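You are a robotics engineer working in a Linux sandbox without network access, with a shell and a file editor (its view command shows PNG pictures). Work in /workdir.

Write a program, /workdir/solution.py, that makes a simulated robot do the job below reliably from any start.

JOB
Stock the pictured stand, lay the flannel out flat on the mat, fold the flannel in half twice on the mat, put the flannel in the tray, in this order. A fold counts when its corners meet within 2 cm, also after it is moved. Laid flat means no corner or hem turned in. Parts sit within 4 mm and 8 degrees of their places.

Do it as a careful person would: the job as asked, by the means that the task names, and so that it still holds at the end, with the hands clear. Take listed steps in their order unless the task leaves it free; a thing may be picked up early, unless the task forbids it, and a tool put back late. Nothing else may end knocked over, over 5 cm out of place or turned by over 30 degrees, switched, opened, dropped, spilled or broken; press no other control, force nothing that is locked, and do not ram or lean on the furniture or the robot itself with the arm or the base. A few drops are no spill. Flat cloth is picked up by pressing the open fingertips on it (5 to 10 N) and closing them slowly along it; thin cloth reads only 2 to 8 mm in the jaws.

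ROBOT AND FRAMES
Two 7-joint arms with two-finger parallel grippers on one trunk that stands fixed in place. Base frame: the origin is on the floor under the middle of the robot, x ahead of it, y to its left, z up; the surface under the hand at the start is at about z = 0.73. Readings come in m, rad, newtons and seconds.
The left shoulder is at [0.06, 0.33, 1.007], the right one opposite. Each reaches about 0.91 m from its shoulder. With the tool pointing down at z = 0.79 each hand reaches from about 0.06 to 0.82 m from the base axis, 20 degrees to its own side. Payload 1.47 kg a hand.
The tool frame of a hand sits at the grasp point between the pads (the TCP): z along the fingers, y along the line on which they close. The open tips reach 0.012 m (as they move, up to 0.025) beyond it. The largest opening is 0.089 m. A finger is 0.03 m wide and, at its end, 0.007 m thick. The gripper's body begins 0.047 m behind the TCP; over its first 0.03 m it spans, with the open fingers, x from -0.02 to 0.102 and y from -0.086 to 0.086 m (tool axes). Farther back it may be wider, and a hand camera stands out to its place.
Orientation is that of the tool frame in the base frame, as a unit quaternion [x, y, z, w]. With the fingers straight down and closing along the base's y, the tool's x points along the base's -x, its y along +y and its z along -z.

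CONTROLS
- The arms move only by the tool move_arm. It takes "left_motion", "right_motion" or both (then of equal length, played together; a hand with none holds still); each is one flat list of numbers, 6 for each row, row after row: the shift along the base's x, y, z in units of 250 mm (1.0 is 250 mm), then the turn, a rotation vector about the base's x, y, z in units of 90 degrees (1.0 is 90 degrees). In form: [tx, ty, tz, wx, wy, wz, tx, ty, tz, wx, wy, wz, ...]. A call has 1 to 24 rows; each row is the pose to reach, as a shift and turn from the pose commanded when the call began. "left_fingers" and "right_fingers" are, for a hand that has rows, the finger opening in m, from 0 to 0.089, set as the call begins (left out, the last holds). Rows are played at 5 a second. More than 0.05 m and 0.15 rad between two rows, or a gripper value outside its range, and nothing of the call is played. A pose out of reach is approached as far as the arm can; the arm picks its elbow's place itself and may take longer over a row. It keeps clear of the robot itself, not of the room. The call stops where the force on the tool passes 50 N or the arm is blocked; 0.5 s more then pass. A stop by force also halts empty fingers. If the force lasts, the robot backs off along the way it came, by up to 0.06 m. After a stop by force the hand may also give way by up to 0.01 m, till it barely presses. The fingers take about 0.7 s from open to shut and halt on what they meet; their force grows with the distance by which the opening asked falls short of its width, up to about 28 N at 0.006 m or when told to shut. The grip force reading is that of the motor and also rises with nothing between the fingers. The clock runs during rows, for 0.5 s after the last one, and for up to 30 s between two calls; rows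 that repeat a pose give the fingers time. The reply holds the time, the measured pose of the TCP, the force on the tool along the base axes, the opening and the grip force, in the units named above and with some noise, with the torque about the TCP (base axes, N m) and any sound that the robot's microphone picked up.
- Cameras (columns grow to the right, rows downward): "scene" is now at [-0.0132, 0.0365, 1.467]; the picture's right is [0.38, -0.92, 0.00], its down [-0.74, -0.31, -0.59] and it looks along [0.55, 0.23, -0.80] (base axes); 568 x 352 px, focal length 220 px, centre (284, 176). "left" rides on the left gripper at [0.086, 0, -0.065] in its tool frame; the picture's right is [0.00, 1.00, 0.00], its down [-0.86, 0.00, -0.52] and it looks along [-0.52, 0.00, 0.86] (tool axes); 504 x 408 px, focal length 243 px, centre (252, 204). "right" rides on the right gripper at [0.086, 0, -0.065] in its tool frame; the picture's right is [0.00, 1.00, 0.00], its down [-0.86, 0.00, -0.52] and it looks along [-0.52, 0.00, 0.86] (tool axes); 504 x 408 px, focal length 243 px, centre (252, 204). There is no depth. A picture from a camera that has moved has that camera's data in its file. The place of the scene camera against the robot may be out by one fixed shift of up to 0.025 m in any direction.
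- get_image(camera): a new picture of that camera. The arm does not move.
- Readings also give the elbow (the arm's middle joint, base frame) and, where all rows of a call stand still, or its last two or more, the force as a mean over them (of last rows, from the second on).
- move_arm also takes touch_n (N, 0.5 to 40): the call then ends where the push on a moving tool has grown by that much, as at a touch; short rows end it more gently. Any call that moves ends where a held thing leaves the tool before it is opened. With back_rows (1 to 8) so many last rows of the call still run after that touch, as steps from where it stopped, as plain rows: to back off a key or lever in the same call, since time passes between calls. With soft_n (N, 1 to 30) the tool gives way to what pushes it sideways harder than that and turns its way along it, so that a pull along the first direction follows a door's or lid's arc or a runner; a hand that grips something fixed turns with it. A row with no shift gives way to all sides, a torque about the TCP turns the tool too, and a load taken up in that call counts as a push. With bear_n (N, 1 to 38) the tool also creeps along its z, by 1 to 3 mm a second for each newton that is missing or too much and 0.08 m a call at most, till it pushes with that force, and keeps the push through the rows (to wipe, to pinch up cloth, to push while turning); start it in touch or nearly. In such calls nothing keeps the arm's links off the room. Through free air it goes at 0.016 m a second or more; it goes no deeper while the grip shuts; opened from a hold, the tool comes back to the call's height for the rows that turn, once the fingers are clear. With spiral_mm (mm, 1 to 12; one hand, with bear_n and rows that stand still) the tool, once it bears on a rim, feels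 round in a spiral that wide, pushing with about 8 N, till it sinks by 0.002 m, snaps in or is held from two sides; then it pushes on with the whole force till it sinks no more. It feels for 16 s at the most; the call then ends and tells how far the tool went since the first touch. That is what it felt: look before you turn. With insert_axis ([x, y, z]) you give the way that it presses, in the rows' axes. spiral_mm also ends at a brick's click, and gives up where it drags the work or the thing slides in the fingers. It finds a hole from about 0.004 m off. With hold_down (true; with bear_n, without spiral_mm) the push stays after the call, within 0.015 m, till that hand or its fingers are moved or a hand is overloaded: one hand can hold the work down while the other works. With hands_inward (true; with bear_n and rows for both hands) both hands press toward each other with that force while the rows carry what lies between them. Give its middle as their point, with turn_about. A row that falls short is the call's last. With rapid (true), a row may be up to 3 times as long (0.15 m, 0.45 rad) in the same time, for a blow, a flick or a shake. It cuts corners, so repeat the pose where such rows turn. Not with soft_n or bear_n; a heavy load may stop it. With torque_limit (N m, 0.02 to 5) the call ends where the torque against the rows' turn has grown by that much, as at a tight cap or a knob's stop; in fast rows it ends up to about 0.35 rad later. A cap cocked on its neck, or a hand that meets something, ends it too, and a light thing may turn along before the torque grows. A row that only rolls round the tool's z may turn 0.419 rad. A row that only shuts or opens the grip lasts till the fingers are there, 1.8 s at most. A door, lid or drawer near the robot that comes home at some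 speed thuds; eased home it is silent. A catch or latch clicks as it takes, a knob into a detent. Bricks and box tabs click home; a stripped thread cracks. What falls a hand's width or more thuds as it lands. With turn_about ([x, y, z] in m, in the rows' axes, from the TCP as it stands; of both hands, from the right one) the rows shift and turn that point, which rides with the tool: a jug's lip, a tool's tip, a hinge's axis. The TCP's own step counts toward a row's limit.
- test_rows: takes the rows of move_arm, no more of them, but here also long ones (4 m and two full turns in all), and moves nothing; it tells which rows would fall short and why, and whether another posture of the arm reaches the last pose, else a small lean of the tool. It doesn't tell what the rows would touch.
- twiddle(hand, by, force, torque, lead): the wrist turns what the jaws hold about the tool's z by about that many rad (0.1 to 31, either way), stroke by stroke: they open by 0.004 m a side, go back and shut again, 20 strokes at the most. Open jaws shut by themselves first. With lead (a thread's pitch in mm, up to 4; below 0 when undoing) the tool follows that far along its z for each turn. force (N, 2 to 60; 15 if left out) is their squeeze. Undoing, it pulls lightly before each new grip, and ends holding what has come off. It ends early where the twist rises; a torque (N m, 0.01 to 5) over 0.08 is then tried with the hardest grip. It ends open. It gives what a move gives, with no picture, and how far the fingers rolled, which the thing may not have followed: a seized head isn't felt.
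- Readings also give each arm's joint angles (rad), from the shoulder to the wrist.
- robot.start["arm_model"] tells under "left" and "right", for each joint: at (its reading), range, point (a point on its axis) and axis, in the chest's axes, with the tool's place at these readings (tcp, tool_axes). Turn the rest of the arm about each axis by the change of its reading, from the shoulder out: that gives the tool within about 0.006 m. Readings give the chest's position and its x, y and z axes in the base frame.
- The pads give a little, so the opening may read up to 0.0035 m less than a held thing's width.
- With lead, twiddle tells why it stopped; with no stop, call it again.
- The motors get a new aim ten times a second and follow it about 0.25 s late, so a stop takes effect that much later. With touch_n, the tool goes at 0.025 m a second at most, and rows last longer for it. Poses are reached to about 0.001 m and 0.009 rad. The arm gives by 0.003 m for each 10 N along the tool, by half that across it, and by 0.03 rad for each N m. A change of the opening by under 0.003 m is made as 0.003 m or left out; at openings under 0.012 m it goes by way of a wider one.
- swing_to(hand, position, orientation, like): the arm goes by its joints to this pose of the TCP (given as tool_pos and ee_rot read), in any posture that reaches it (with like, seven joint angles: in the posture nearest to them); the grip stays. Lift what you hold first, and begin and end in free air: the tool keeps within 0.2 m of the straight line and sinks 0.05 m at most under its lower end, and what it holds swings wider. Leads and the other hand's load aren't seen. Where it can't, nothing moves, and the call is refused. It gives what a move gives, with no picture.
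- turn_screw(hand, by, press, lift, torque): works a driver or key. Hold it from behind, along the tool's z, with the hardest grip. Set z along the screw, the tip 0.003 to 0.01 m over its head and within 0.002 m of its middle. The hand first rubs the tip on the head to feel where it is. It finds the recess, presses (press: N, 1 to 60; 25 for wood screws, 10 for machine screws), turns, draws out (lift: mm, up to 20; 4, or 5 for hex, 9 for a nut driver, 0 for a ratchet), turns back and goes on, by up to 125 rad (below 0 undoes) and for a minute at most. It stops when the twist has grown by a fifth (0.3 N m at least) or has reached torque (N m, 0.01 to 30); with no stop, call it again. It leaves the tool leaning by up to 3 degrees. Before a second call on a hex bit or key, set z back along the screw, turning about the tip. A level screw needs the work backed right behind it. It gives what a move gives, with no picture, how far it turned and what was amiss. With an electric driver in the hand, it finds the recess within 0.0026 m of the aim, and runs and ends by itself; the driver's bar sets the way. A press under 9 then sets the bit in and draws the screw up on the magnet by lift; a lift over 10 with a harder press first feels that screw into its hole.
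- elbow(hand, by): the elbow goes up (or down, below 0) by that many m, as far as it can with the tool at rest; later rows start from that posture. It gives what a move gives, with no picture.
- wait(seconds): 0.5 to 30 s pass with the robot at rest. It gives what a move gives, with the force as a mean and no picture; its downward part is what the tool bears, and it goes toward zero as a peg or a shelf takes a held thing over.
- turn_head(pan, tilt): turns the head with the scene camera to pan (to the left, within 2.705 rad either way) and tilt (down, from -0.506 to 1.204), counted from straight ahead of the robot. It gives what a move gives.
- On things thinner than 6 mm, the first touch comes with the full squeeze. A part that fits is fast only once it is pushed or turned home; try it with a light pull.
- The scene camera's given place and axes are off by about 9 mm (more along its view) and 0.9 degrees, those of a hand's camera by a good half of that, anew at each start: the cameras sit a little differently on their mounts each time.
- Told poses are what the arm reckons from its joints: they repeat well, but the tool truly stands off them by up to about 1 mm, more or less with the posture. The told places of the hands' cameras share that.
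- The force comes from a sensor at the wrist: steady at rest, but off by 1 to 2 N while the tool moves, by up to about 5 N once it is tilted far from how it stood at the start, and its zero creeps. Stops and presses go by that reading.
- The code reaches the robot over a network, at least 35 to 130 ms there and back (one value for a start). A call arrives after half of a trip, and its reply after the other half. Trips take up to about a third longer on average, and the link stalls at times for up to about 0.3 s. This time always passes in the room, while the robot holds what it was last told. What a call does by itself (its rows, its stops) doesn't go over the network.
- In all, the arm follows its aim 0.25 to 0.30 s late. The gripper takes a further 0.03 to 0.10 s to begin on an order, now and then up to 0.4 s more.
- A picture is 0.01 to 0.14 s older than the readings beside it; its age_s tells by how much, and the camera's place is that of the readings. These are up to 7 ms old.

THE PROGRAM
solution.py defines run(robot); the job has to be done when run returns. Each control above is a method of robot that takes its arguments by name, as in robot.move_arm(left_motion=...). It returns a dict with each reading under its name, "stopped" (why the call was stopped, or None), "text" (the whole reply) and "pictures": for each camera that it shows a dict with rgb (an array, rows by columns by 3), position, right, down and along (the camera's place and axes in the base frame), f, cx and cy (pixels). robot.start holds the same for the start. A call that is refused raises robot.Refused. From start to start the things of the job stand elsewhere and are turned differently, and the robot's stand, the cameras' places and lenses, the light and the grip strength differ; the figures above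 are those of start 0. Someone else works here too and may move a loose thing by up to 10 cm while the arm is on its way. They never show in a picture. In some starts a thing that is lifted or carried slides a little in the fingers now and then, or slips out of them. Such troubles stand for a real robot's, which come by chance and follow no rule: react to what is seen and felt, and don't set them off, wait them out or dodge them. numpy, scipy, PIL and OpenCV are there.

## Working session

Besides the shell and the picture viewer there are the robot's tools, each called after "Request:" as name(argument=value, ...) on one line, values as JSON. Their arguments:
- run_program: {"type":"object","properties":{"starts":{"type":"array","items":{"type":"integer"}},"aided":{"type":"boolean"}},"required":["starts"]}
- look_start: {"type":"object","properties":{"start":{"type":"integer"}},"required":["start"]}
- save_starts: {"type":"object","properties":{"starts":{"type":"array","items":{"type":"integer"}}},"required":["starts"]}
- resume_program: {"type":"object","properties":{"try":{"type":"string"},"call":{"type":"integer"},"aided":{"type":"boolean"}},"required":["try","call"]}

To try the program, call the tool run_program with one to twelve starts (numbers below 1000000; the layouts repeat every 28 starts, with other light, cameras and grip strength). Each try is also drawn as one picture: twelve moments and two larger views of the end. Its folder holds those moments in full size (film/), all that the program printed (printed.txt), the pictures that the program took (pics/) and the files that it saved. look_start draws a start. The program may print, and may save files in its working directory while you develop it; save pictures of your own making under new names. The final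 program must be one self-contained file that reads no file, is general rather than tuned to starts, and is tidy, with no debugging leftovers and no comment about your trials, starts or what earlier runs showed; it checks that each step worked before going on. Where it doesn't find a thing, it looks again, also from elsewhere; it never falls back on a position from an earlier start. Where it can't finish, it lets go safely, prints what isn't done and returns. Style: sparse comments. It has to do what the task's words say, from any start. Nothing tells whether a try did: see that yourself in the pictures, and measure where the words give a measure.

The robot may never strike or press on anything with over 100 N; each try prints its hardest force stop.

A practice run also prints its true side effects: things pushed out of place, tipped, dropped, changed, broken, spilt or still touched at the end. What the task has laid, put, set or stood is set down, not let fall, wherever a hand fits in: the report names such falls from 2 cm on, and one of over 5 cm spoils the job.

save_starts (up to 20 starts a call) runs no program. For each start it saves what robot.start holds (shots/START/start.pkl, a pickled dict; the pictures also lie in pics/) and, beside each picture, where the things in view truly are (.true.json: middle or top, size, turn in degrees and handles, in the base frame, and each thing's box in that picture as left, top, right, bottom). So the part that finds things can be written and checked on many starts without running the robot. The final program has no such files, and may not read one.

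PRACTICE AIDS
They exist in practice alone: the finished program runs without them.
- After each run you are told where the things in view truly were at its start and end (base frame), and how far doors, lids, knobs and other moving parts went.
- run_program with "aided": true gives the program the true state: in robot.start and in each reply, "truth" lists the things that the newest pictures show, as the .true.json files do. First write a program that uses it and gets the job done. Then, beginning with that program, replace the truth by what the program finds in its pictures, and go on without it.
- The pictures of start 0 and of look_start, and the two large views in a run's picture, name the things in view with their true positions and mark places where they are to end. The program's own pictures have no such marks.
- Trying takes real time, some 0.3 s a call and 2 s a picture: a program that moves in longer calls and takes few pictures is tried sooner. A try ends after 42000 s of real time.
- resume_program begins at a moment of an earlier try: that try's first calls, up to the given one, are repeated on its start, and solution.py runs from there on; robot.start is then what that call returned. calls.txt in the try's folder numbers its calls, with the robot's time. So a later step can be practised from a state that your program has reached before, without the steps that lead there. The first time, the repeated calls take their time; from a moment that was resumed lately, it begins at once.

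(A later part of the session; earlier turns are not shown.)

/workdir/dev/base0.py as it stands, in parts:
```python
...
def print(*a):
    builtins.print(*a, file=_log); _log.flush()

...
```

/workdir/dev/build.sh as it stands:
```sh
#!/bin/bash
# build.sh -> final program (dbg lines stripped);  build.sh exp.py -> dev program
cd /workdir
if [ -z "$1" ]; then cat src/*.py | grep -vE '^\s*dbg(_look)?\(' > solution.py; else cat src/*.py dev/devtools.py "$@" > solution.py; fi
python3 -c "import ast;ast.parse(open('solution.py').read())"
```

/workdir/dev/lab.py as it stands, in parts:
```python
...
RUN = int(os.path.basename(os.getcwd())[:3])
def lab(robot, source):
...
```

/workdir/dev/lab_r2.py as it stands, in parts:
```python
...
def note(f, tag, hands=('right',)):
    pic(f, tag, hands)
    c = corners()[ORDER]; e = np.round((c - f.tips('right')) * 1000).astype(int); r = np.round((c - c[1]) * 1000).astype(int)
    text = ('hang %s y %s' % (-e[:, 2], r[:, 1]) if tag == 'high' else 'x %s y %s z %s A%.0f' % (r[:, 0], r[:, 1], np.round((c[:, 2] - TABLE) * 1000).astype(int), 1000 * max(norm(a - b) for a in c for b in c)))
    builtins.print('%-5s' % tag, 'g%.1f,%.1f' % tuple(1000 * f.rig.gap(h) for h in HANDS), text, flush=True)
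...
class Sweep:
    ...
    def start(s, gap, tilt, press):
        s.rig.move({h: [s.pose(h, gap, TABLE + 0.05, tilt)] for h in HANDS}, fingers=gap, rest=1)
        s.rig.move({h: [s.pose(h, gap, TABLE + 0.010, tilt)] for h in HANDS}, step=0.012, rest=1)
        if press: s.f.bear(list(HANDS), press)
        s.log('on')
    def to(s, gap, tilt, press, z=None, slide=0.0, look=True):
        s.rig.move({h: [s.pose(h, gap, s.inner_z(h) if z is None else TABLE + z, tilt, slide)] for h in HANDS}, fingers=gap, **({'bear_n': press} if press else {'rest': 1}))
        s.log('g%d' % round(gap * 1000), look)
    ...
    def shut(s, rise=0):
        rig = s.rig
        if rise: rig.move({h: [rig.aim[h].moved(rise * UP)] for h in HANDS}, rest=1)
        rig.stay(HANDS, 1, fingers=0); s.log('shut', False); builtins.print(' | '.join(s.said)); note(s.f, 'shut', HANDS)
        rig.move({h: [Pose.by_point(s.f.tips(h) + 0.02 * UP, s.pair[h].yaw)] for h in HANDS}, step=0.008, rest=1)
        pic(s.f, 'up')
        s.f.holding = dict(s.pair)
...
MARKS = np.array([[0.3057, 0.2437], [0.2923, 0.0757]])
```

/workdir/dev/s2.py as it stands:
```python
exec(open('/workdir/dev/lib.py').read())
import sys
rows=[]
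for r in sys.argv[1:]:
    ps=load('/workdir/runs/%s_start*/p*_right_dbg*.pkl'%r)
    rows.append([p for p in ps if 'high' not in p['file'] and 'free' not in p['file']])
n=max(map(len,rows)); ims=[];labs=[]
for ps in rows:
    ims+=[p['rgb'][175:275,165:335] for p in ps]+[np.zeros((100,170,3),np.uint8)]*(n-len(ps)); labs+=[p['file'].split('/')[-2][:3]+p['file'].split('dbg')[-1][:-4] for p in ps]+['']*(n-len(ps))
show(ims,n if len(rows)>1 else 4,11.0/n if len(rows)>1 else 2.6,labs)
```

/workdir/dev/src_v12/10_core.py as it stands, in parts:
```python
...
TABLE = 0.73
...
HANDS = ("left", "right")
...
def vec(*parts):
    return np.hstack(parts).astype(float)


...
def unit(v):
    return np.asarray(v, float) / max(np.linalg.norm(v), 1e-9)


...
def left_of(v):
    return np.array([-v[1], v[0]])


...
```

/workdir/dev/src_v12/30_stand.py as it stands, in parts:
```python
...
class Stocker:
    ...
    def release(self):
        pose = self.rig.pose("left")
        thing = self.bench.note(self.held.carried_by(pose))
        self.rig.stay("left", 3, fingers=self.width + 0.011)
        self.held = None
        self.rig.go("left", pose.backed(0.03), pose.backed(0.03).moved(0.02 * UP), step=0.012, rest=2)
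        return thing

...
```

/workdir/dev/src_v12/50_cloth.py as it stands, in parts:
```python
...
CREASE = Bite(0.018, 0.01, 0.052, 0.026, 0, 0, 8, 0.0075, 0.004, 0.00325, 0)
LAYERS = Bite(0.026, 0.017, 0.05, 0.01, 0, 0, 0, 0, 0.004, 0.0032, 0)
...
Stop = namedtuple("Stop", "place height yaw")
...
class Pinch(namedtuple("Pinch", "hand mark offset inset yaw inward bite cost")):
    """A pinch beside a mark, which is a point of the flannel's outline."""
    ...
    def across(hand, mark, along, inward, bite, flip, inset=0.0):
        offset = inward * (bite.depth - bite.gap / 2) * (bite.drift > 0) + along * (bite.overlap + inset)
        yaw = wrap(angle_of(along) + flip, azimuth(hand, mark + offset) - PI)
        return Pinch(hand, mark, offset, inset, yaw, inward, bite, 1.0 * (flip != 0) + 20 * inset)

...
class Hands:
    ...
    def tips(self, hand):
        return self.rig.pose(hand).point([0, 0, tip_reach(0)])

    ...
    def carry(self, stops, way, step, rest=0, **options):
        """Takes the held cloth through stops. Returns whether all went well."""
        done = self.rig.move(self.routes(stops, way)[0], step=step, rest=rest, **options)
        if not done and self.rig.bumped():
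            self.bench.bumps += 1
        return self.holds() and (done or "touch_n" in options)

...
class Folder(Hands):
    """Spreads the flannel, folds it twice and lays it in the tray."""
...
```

View /workdir/view/a.png

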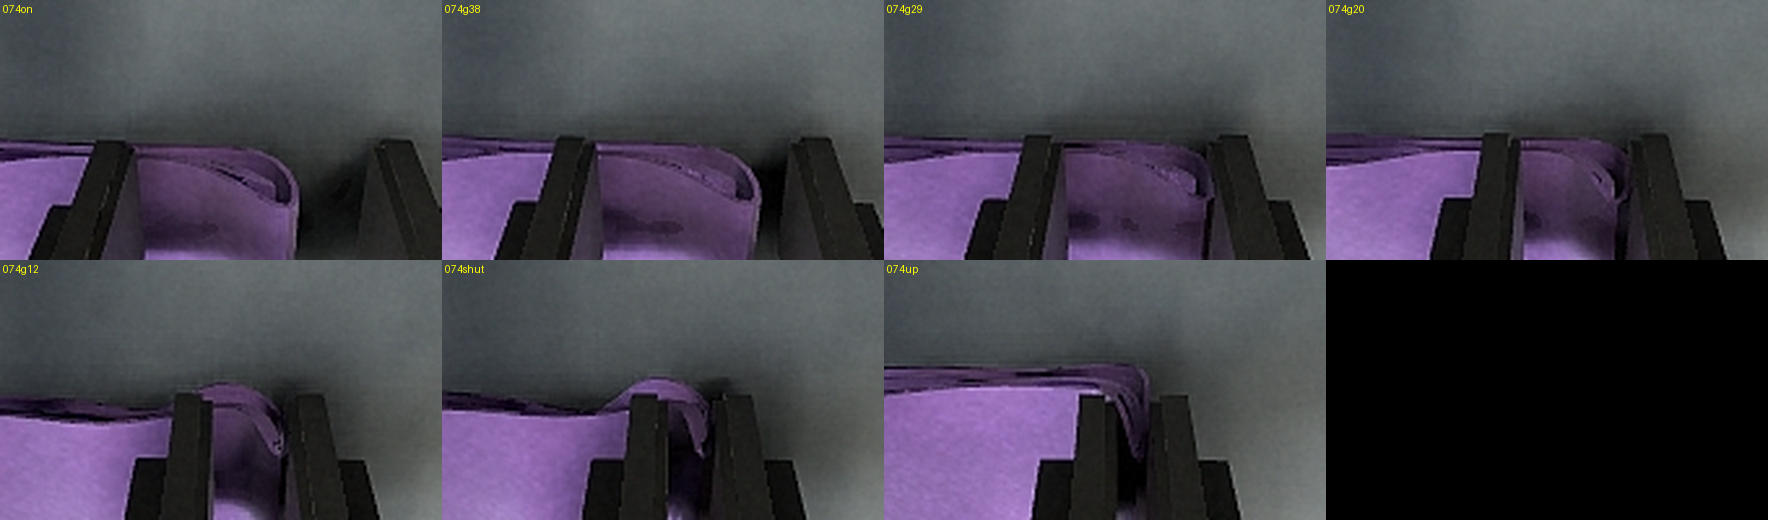

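```bash
cd /workdir; cat >> dev/lab_r2.py <<'EOF'
def finish(f, depth):
    inward = f.holding['left'].inward
    f.carry({h: [Stop(f.tips(h)[:2] + 0.06 * inward, 0.19, f.rig.aim[h].yaw)] for h in HANDS}, -inward, 0.022, rest=2); note(f, 'high')
def arc(s):
    d = s.depth
    s.start(d + 0.008, 0.04, 3)
    s.to(d - 0.003, 0.04, 0, 0.006)
    s.to(d - 0.009, 0.04, 0, 0.014)
    s.to(d - 0.016, 0.04, 0, 0.020)
    s.to(0.012, 0.04, 0, 0.022)
    s.to(0.012, 0.04, 0, 0.008)
    s.shut()
EOF
cat > dev/lab_r2_run.py <<'EOF'
PLAN = {75: (low, 0.034), 76: (base, 0.044), 77: (arc, 0.038)}
def run(robot):
    rig, bench = lab(robot, '072_start507'); f = Folder(bench); bench.lowest = TABLE + 0.13
    C, D = f.tips('left')[:2], f.tips('right')[:2]; a = unit(D - C)
    f.holding = {'left': Pinch.across('left', C, a, left_of(a), CREASE, 0), 'right': Pinch.across('right', D, -a, left_of(a), LAYERS, 0)}
    f.release(vec(-1, 0))
    how, depth = PLAN[RUN]
    builtins.print(how.__name__, depth)
    s = Sweep(f, MARKS, depth); how(s); finish(f, depth)
EOF
dev/build.sh dev/lab.py dev/lab_r2.py dev/lab_r2_run.py
```

```text
(no output)
```

Request:
resume_program(try="072_start507", call=348, aided=true)

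```text
start 507: the program ran to its end; ended at 580 s after 21 calls; force stops 0; side effects: purple cloth is still touched; picture: runs/075_start507/film.png
truly, at the start (base frame, m): polishing stand middle [0.585, 0.549, 0.751], turned 44.0 degrees; wax tin middle [0.429, 0.473, 0.756], turned -113.0 degrees; buffing block middle [0.282, 0.49, 0.759], turned 106.0 degrees; wax tin lid middle [0.31, 0.637, 0.745], turned 153.0 degrees; flannel middle [0.464, 0.219, 0.754], its own corners [[0.339, 0.212, 0.735], [0.4, 0.179, 0.731], [0.556, 0.175, 0.731], [0.456, 0.347, 0.731]], 21% lying open; mat top [0.45, 0.195, 0.73], turned -90.0 degrees; cloth tray top [0.372, -0.139, 0.734], turned -96.0 degrees; leaflet middle [0.692, 0.118, 0.863], turned -96.0 degrees; polishing board middle [0.441, 0.546, 0.735], turned -87.0 degrees; tray middle [0.372, -0.139, 0.741], turned -96.0 degrees
truly, at the end (base frame, m): polishing stand middle [0.553, 0.569, 0.751], turned 67.0 degrees; buffing block middle [0.557, 0.578, 0.767], turned 67.0 degrees; rouge bar middle [0.58, 0.632, 0.775], turned 68.0 degrees; wax tin lid middle [0.531, 0.518, 0.779], turned 160.0 degrees; flannel middle [0.395, 0.152, 0.854], its own corners [[0.39, 0.076, 0.769], [0.396, 0.079, 0.771], [0.415, 0.083, 0.783], [0.377, 0.081, 0.77]], 7% lying open; mat top [0.45, 0.195, 0.73], turned -90.0 degrees; cloth tray top [0.372, -0.148, 0.734], turned -93.0 degrees; tray middle [0.372, -0.148, 0.741], turned -93.0 degrees; leaflet middle [0.731, 0.118, 0.863], turned -90.0 degrees; polishing board middle [0.442, 0.546, 0.735], turned -87.0 degrees
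low 0.034
on: 280/-0.3 332/4.5 F5 | g38: 287/-0.0 330/4.4 F6 | g29: 294/0.0 330/4.5 F6 | g20: 304/0.1 331/4.8 F6 | g12: 314/0.1 332/5.1 F5 | shut: 316/2.9 330/6.6 F8
shut  g11.1,8.7 x [ -3   0  -4 -12] y [-2  0 -2 -1] z [9 4 2 1] A12
high  g8.4,5.1 hang [136 149 150 150] y [ 3  0 -4  2]
```

Request:
resume_program(try="072_start507", call=348, aided=true)

```text
start 507: the program ran to its end; ended at 580 s after 21 calls; force stops 0; side effects: purple cloth is still touched; picture: runs/076_start507/film.png
truly, at the start (base frame, m): polishing stand middle [0.585, 0.549, 0.751], turned 44.0 degrees; wax tin middle [0.429, 0.473, 0.756], turned -113.0 degrees; buffing block middle [0.282, 0.49, 0.759], turned 106.0 degrees; wax tin lid middle [0.31, 0.637, 0.745], turned 153.0 degrees; flannel middle [0.464, 0.219, 0.754], its own corners [[0.339, 0.212, 0.735], [0.4, 0.179, 0.731], [0.556, 0.175, 0.731], [0.456, 0.347, 0.731]], 21% lying open; mat top [0.45, 0.195, 0.73], turned -90.0 degrees; cloth tray top [0.372, -0.139, 0.734], turned -96.0 degrees; leaflet middle [0.692, 0.118, 0.863], turned -96.0 degrees; polishing board middle [0.441, 0.546, 0.735], turned -87.0 degrees; tray middle [0.372, -0.139, 0.741], turned -96.0 degrees
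truly, at the end (base frame, m): polishing stand middle [0.553, 0.569, 0.751], turned 67.0 degrees; buffing block middle [0.557, 0.578, 0.767], turned 67.0 degrees; rouge bar middle [0.58, 0.632, 0.775], turned 68.0 degrees; wax tin lid middle [0.531, 0.518, 0.779], turned 160.0 degrees; flannel middle [0.399, 0.15, 0.856], its own corners [[0.399, 0.081, 0.767], [0.404, 0.083, 0.768], [0.426, 0.079, 0.789], [0.387, 0.088, 0.765]], 8% lying open; mat top [0.45, 0.195, 0.73], turned -90.0 degrees; cloth tray top [0.372, -0.148, 0.734], turned -93.0 degrees; tray middle [0.372, -0.148, 0.741], turned -93.0 degrees; leaflet middle [0.731, 0.118, 0.863], turned -90.0 degrees; polishing board middle [0.442, 0.546, 0.735], turned -87.0 degrees
base 0.044
on: 281/0.3 343/3.3 F4 | g45: 288/1.9 339/4.0 F5 | g34: 301/2.2 339/3.6 F8 | g23: 310/3.0 340/4.1 F7 | g12: 322/3.5 341/4.3 F6 | shut: 326/4.1 337/4.5 F6
shut  g3.3,4.5 x [-11   0  -5 -14] y [-5  0 -2 -4] z [11  4  2  1] A15
high  g3.3,3.9 hang [127 149 150 152] y [-4  0 -2  4]
```

Request:
resume_program(try="072_start507", call=348, aided=true)

```text
start 507: the program ran to its end; ended at 586 s after 24 calls; force stops 0; side effects: purple cloth is still touched; picture: runs/077_start507/film.png
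truly, at the start (base frame, m): polishing stand middle [0.585, 0.549, 0.751], turned 44.0 degrees; wax tin middle [0.429, 0.473, 0.756], turned -113.0 degrees; buffing block middle [0.282, 0.49, 0.759], turned 106.0 degrees; wax tin lid middle [0.31, 0.637, 0.745], turned 153.0 degrees; flannel middle [0.464, 0.219, 0.754], its own corners [[0.339, 0.212, 0.735], [0.4, 0.179, 0.731], [0.556, 0.175, 0.731], [0.456, 0.347, 0.731]], 21% lying open; mat top [0.45, 0.195, 0.73], turned -90.0 degrees; cloth tray top [0.372, -0.139, 0.734], turned -96.0 degrees; leaflet middle [0.692, 0.118, 0.863], turned -96.0 degrees; polishing board middle [0.441, 0.546, 0.735], turned -87.0 degrees; tray middle [0.372, -0.139, 0.741], turned -96.0 degrees
truly, at the end (base frame, m): polishing stand middle [0.553, 0.569, 0.751], turned 67.0 degrees; buffing block middle [0.557, 0.578, 0.767], turned 67.0 degrees; rouge bar middle [0.58, 0.632, 0.775], turned 68.0 degrees; wax tin lid middle [0.531, 0.518, 0.779], turned 160.0 degrees; flannel middle [0.392, 0.145, 0.856], its own corners [[0.393, 0.063, 0.78], [0.397, 0.068, 0.779], [0.426, 0.073, 0.787], [0.375, 0.069, 0.779]], 7% lying open; mat top [0.45, 0.195, 0.73], turned -90.0 degrees; cloth tray top [0.372, -0.148, 0.734], turned -93.0 degrees; tray middle [0.372, -0.148, 0.741], turned -93.0 degrees; leaflet middle [0.731, 0.118, 0.863], turned -90.0 degrees; polishing board middle [0.442, 0.546, 0.735], turned -87.0 degrees
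arc 0.038
on: 283/2.3 335/4.6 F3 | g35: 293/3.5 334/5.1 F1 | g29: 300/11.8 333/13.2 F0 | g22: 306/19.9 334/20.9 F0 | g12: 316/21.3 334/22.1 F-0 | g12: 317/8.4 335/9.2 F2 | shut: 320/8.6 332/9.1 F3
shut  g3.6,6.3 x [  0   0  -4 -12] y [-1  0 -1 -2] z [9 3 2 1] A14
high  g3.6,6.0 hang [132 140 140 142] y [ 5  0 -5  1]
```

```bash
cd /workdir; python3 dev/s2.py 074 075 076 077
```

```text
(no output)
```

View /workdir/view/a.png

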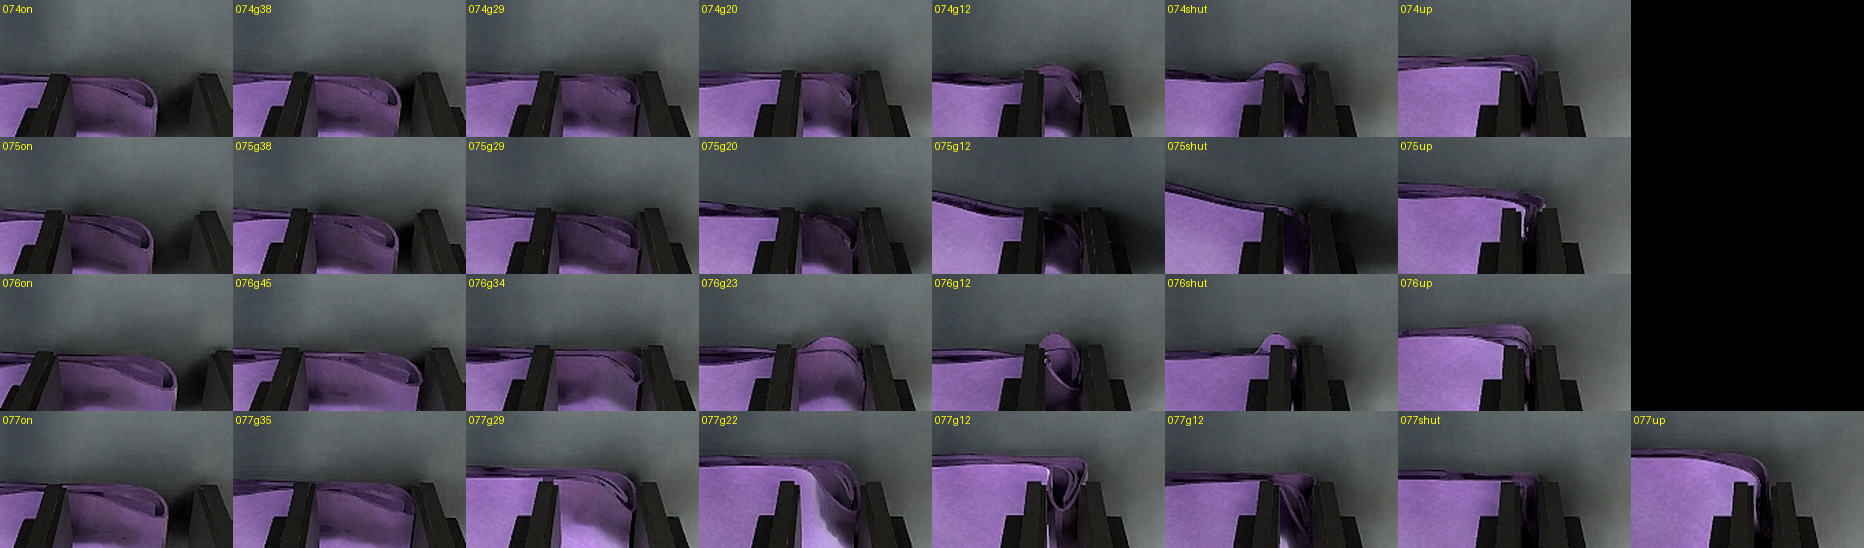

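```bash
cd /workdir
for s in 511 515 523 529 506 504; do echo "== $s L$((s%28))"; cut -c1-130 runs/072_start$s/printed.txt; done
```

```text
== 511 L7
spare 0.022 body 0.142 press True
stocked t=340
flat 3.303 g1.9 g2.9 u3.6/s2.8/b5,4 c5.7 c0.2  2301 o0.99 z1,1,5,8 >1 t=459
fold1 g2.4,2.4 173,343 f.963 P8,15 far7,-4 near9,-7 z3,1,1,11 >2 t=513
fold2 g3.2 190,318 f.855 P7,15 far6,-3 near9,-6 z3,1,1,11 >0 t=552
flat TOP 0.221 g2.9 g2.9 u35.5/s1.4/b1,6  3210 o0.90 z9,6,16,1 >0 t=622
flat -0.12 g11.5 g5.1 u34.9/s0.2/b-1,6  3210 o0.91 z9,7,5,1 >0 t=690
flat 1.103 g2.9 g1.9 u12.9/s8.3/b2,16  2301 o0.97 z1,2,4,1 >0 t=768
flat 2.621 g2.9 g2.9 u23.9/s1.5/b24,3  3210 o0.99 z5,13,9,1 >0 t=835
flat 1.030 g2.4 g1.6 u120.4/s6.1/b16,19  2301 o0.66 z1,22,3,1 >0 t=912
flat 3.323 g2.9 g3.2 u67.0/s19.7/b11,15  1230 o0.80 z1,1,2,63 >0 t=986
flat 5.0 g2.9 u36.8/s7.5/b35,14  1230 o0.94 z6,1,2,25 >0 t=1016
flat 3.523 g2.9 g2.9 u40.1/s0.7/b31,8  1230 o0.96 z11,1,2,6 >0 t=1082
flat 1.501 g2.9 g2.4 u9.3/s0.6/b12,12  2103 o1.00 z8,21,6,1 >0 t=1157
flat 2.903 g3.2 g2.9 u2.3/s1.5/b5,10 c6.1 c0.0  2301 o0.99 z1,5,7,1 >1 t=1240
end t=1292
== 515 L11
spare 0.022 body 0.142 press True
stocked t=313
flat 5.7 u270.8/s0.2/b5,14  3012 o0.19 z5,15,1,1 >0 t=369
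flat 5.7 g3.5 u267.7/s12.6/b7,3  3002 o0.20 z3,1,1,1 >0 t=414
flat 2.403 g2.7 g2.7 u62.2/s24.3/b-5,10  2301 o0.80 z1,8,9,1 >0 t=492
flat 0.612 g12.1 g2.7 u32.7/s0.3/b2,4  3210 o0.90 z1,3,8,16 >0 t=563
flat -0.21 g12.9 g11.3 u33.0/s1.0/b-1,4  3210 o0.89 z1,6,31,9 >0 t=620
flat 1.003 g10.9 g3.1 u13.7/s1.2/b3,21  2301 o0.97 z1,17,5,1 >0 t=692
flat 3.403 g2.7 g2.7 u11.9/s1.8/b0,19  2301 o1.00 z1,16,6,1 >0 t=766
flat 3.601 g3.1 g10.9 u9.4/s3.3/b14,6  2103 o0.99 z7,25,7,1 >0 t=836
flat 2.403 g3.1 g2.7 u11.4/s2.4/b0,21  2301 o0.99 z1,18,8,1 >0 t=904
flat 3.201 g2.7 g2.7 u2.3/s2.3/b3,4 c4.6 c7.7  2103 o0.98 z6,22,8,1 >1 t=989
fold1 g2.3,2.3 171,342 f.982 P8,9 far1,-7 near1,-8 z7,1,2,1 >2 t=1042
fold2 g3.9 g4.7 hang124,134,135,125 172,176 f.970 A19 x-4,0,-4,-18 y-5,0,-2,-6 z15,1,1,4 >3 t=1107
press  172,179 f.976 A19 x-9,0,-4,-18 y-7,0,-1,-6 z13,1,1,3 >4 t=1139
stow d37 g2.7,3.9 171,174 f.963 A20 x-16,0,-3,-16 y-8,0,-3,-8 z13,3,2,4 >4 t=1185
stow d32 g3.9,4.3 hang131,149,151,151 174,173 f.977 A25 x-18,0,-3,-5 y-16,0,-19,-17 z18,11,11,8 >5 t=1247
end t=1250
== 523 L19
spare 0.0 body 0.142 press True
stocked t=371
flat 6.0 g2.4 u256.3/s11.7/b5,24  3002 o0.33 z3,5,5,1 >0 t=450
flat 2.802 g2.4 g8.8 u200.7/s12.1/b-6,10  1201 o0.41 z6,1,16,6 >0 t=520
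flat 1.502 g2.4 g3.2 u196.3/s27.4/b-9,8  1201 o0.42 z6,1,12,6 >0 t=580
flat TOP 3.801 g2.7 g3.2 u33.9/s7.5/b2,6  2103 o0.88 z9,8,24,1 >0 t=649
flat 0.601 g4.0 g3.6 u35.3/s0.8/b1,6  2103 o0.89 z9,25,9,1 >0 t=716
flat 1.301 g3.6 g4.8 u32.4/s1.1/b2,6  2103 o0.90 z9,25,11,1 >0 t=775
flat 1.001 g4.0 g11.2 u32.8/s1.5/b1,6  2103 o0.91 z9,26,14,1 >0 t=837
flat 0.201 g4.4 g4.8 u31.6/s1.7/b1,6  2103 o0.91 z9,26,12,1 >0 t=898
flat 1.001 g3.6 g3.6 u28.9/s0.2/b6,7  2103 o0.90 z9,18,13,1 >0 t=966
flat 1.803 g2.7 g2.7 u0.4/s0.3/b2,6 c7.8 c7.2  2301 o1.00 z1,13,8,9 >1 t=1053
fold1 g2.4,2.4 170,345 f.969 P5,12 far4,2 near10,-7 z2,1,1,3 >2 t=1107
fold2 g3.6 g3.6 hang135,158,157,133 172,186 f.931 A42 x-18,0,-5,-35 y-14,0,-3,-22 z5,6,4,1 >3 t=1170
press  169,192 f.934 A41 x-21,0,-4,-34 y-17,0,-3,-22 z6,6,4,1 >0 t=1200
flat TOP 1.533 g12.0 g2.7 u153.6/s73.4/b9,11  0321 o0.62 z26,3,9,1 >0 t=1272
end t=1322
== 529 L25
spare 0.022 body 0.146 press False
stocked t=250
flat 2.103 g1.9 g3.1 u32.5/s2.3/b6,16  2301 o0.93 z11,18,1,6 >0 t=357
flat 1.401 g2.8 g2.8 u3.7/s1.9/b5,5 c8.4  2103 o0.98 z16,7,7,1 >0 t=428
flat 0.823 g2.8 g2.8 u4.5/s6.9/b5,4 c2.2 c6.1  1230 o0.99 z3,1,19,1 >1 t=513
fold1 g2.5,2.5 171,344 f.971 P4,14 far-3,-2 near-4,-13 z7,7,1,1 >2 t=565
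fold2 g3.7 g4.3 hang119,141,140,123 173,184 f.942 A29 x-17,0,1,-22 y-3,0,12,-5 z7,7,4,1 >3 t=630
press  172,184 f.946 A29 x-17,0,1,-22 y-3,0,12,-5 z7,7,4,1 >0 t=632
flat TOP 0.432 g4.7 g2.8 u291.2/s47.7/b30,20  0112 o0.19 z1,1,1,21 >0 t=698
flat TOP 4.021 g2.8 g3.7 u251.6/s38.6/b14,39  1122 o0.27 z2,2,1,1 >0 t=770
flat 3.332 g3.7 u253.6/s3.8/b22,34  0122 o0.26 z53,2,1,1 >0 t=810
flat TOP 3.632 g4.0 u249.0/s0.3/b21,39  0122 o0.29 z44,2,1,1 >0 t=843
flat TOP 3.302 g2.8 g0.0 g2.5 u265.6/s0.3/b27,13  1331 o0.32 z9,3,3,9 >0 t=924
flat 5.931 g2.8 g5.9 u262.0/s27.1/b25,32  2311 o0.37 z1,1,15,15 >0 t=1010
flat TOP 2.912 g2.5 g2.8 u252.8/s16.8/b21,3  P35,57 far0,0 near0,0 z26,26,1,1 >0 t=1064
flat TOP 4.221 g4.7 g3.7 u240.4/s7.0/b4,12  3211 o0.40 z1,1,5,5 >0 t=1111
flat 1.912 g3.1 g2.8 u231.7/s3.2/b10,8  3201 o0.35 z1,1,1,11 >0 t=1172
end t=1201
== 506 L2
spare 0.0 body 0.142 press False
stocked t=264
flat 2.903 g2.1 g3.2 u12.7/s14.7/b5,6  2301 o0.97 z1,1,1,5 >0 t=402
flat 0.821 g2.9 g2.9 u-0.5/s2.5/b3,3 c1.2 c12.2  3210 o1.00 z12,12,10,1 >0 t=488
flat -0.10 g2.9 g2.9 u1.9/s4.8/b6,4 c1.8 c3.9  3012 o0.98 z1,13,16,1 >1 t=576
fold1 g2.5,2.5 171,341 f.992 P9,11 far-9,1 near-5,-10 z3,1,1,2 >2 t=626
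fold2 g3.6 g4.7 hang133,145,143,140 173,176 f.979 A11 x-8,0,-3,-10 y1,0,7,-2 z6,1,1,1 >3 t=692
press  173,176 f.978 A11 x-8,0,-3,-10 y1,0,7,-2 z6,1,1,1 >4 t=694
stow d34 g4.4,6.1 hang128,153,152,152 178,174 f.961 A20 x-19,0,-4,-7 y-6,0,4,3 z9,8,7,5 >5 t=754
end t=757
== 504 L0
spare 0.022 body 0.146 press True
stocked t=237
flat 3.503 g3.2 g2.8 u49.2/s19.2/b4,13  2301 o0.85 z1,1,4,11 >0 t=327
flat 0.621 g2.8 g2.8 u6.1/s7.0/b7,3 c1.9 c10.2  3210 o0.99 z11,13,1,1 >0 t=422
flat 0.301 g2.8 g3.2 u3.0/s6.3/b0,4 c2.3 c2.7  3012 o1.00 z1,6,17,1 >1 t=504
fold1 g2.3,2.3 170,341 f.985 P7,11 far-11,1 near-6,-3 z3,1,1,1 >2 t=558
fold2 g3.9 g4.4 hang123,145,145,134 172,181 f.955 A20 x-19,0,-1,-20 y0,0,7,0 z7,4,2,2 >3 t=627
press  172,181 f.957 A20 x-19,0,-1,-20 y0,0,7,0 z7,4,2,2 >4 t=662
stow d35 g4.4,4.4 hang129,154,153,143 173,179 f.960 A22 x-22,0,-2,-16 y-4,0,2,-5 z11,10,9,6 >5 t=728
end t=730
```

```bash
cd /workdir; grep -E "^(choose|spot|outline|STEP|stretched)" runs/072_start523/log.txt | cut -c1-260 | sed -n 14,45p; cat dev/q4.py
```

```text
outline 0.414 uneven 196.3 [0.3356 0.2838] open 0.42 top 0.767  own 255,175,12 538,338,6 260,509,1 489,373,1 fill 0.488 True
STEP lay the flannel out flat -> 0 t=580
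spot [-0.0234  0.0382] Spot(middle=array([0.4262, 0.3334]), way=array([-1.,  0.]), run_up=0.08) True
choose 3.87 [('right', array([0.2561, 0.1742]), np.float64(-2.4), np.False_, 'c0[-1, 1, 12]'), ('left', array([0.5392, 0.3379]), np.float64(-2.27), False, 'c1[-1, 0, 6]')]
stretched 0.2808010570192853 0.31161871613328773 0.0027 0.0024
outline 0.901 uneven 33.9 [0.3468 0.3156] open 0.88 top 0.754  own 276,177,24 303,497,8 570,512,9 570,183,1 fill 0.924 True
STEP lay the flannel out flat -> 0 t=649
spot [-0.0234  0.0382] Spot(middle=array([0.4262, 0.3334]), way=array([-1.,  0.]), run_up=0.08) False
choose 0.69 [('right', array([0.2602, 0.1698]), np.float64(-1.9), np.True_, 'c0[16, 7, 24]'), ('left', array([0.2684, 0.5064]), np.float64(-1.5), np.True_, 'c1[35, -9, 8]')]
stretched 0.29500000000000004 0.309323080335187 0.0036 0.004
outline 0.895 uneven 35.3 [0.3361 0.3079] open 0.89 top 0.755  own 265,182,9 251,498,25 535,522,9 547,195,1 fill 0.970 True
STEP lay the flannel out flat -> 0 t=716
spot [-0.0234  0.0382] Spot(middle=array([0.4262, 0.3334]), way=array([-1.,  0.]), run_up=0.08) False
choose 1.33 [('right', array([0.2459, 0.1779]), np.float64(-1.57), np.True_, 'c0[19, 4, 9]'), ('left', array([0.2354, 0.5116]), np.float64(-1.57), np.True_, 'c1[16, -14, 25]')]
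stretched 0.29500000000000004 0.30812334669680147 0.0048 0.0036
outline 0.909 uneven 32.4 [0.3397 0.3113] open 0.9 top 0.755  own 261,172,11 247,488,25 533,516,9 545,184,1 fill 0.964 True
STEP lay the flannel out flat -> 0 t=775
spot [-0.0234  0.0382] Spot(middle=array([0.4262, 0.3334]), way=array([-1.,  0.]), run_up=0.08) False
choose 1.02 [('right', array([0.2421, 0.1684]), np.float64(-1.74), np.True_, 'c0[19, 4, 11]'), ('left', array([0.2324, 0.5025]), np.float64(-1.51), np.True_, 'c1[15, -15, 25]')]
stretched 0.30289972449407726 0.31858406317761045 0.0112 0.0036
outline 0.911 uneven 32.8 [0.3394 0.3095] open 0.91 top 0.756  own 262,174,14 248,487,26 535,511,9 542,178,1 fill 0.974 True
STEP lay the flannel out flat -> 0 t=837
spot [-0.0234  0.0382] Spot(middle=array([0.4262, 0.3334]), way=array([-1.,  0.]), run_up=0.08) False
choose 0.29 [('right', array([0.2386, 0.1645]), np.float64(-1.65), np.True_, 'c0[23, 9, 14]'), ('left', array([0.2337, 0.5049]), np.float64(-1.51), np.True_, 'c1[14, -18, 26]')]
stretched 0.29500000000000004 0.30889380372829556 0.0048 0.0044
outline 0.912 uneven 31.6 [0.3391 0.3192] open 0.91 top 0.756  own 250,175,12 251,488,26 531,517,9 542,184,1 fill 0.946 True
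STEP lay the flannel out flat -> 0 t=898
spot [-0.0234  0.0382] Spot(middle=array([0.4262, 0.3334]), way=array([-1.,  0.]), run_up=0.08) False
choose 1.06 [('right', array([0.2299, 0.1713]), np.float64(-2.01), np.True_, 'c0[20, 4, 12]'), ('left', array([0.2291, 0.503 ]), np.float64(-1.48), np.True_, 'c1[22, -15, 26]')]
stretched 0.304 0.31788926141919155 0.0036 0.0032
outline 0.914 uneven 28.9 [0.3374 0.3316] open 0.9 top 0.751  own 217,192,13 213,480,18 521,521,9 538,193,1 fill 0.916 True
STEP lay the flannel out flat -> 0 t=966
import sys; sys.path.insert(0,'/workdir/dev')
from lib import *
ims=[];lab=[]
for s in sys.argv[4:]:
    d='/workdir/runs/%s_start%s'%(sys.argv[1],s)
    P=sorted(load(d+'/p*_view_of.pkl'),key=lambda p:int(p['file'].split('/p')[-1].split('_')[0]))
    for p in P:
        if p['by'][1] in ('_frun','run') and 'Clearer' not in str(p['by']):
            ims.append((np.clip(p['rgb']/255.*1.1,0,1)**0.8*255).astype(np.uint8)); lab.append(s+' '+p['file'].split('/p')[-1][:3])
print(len(ims)); show(ims,int(sys.argv[2]),float(sys.argv[3]),lab)
```

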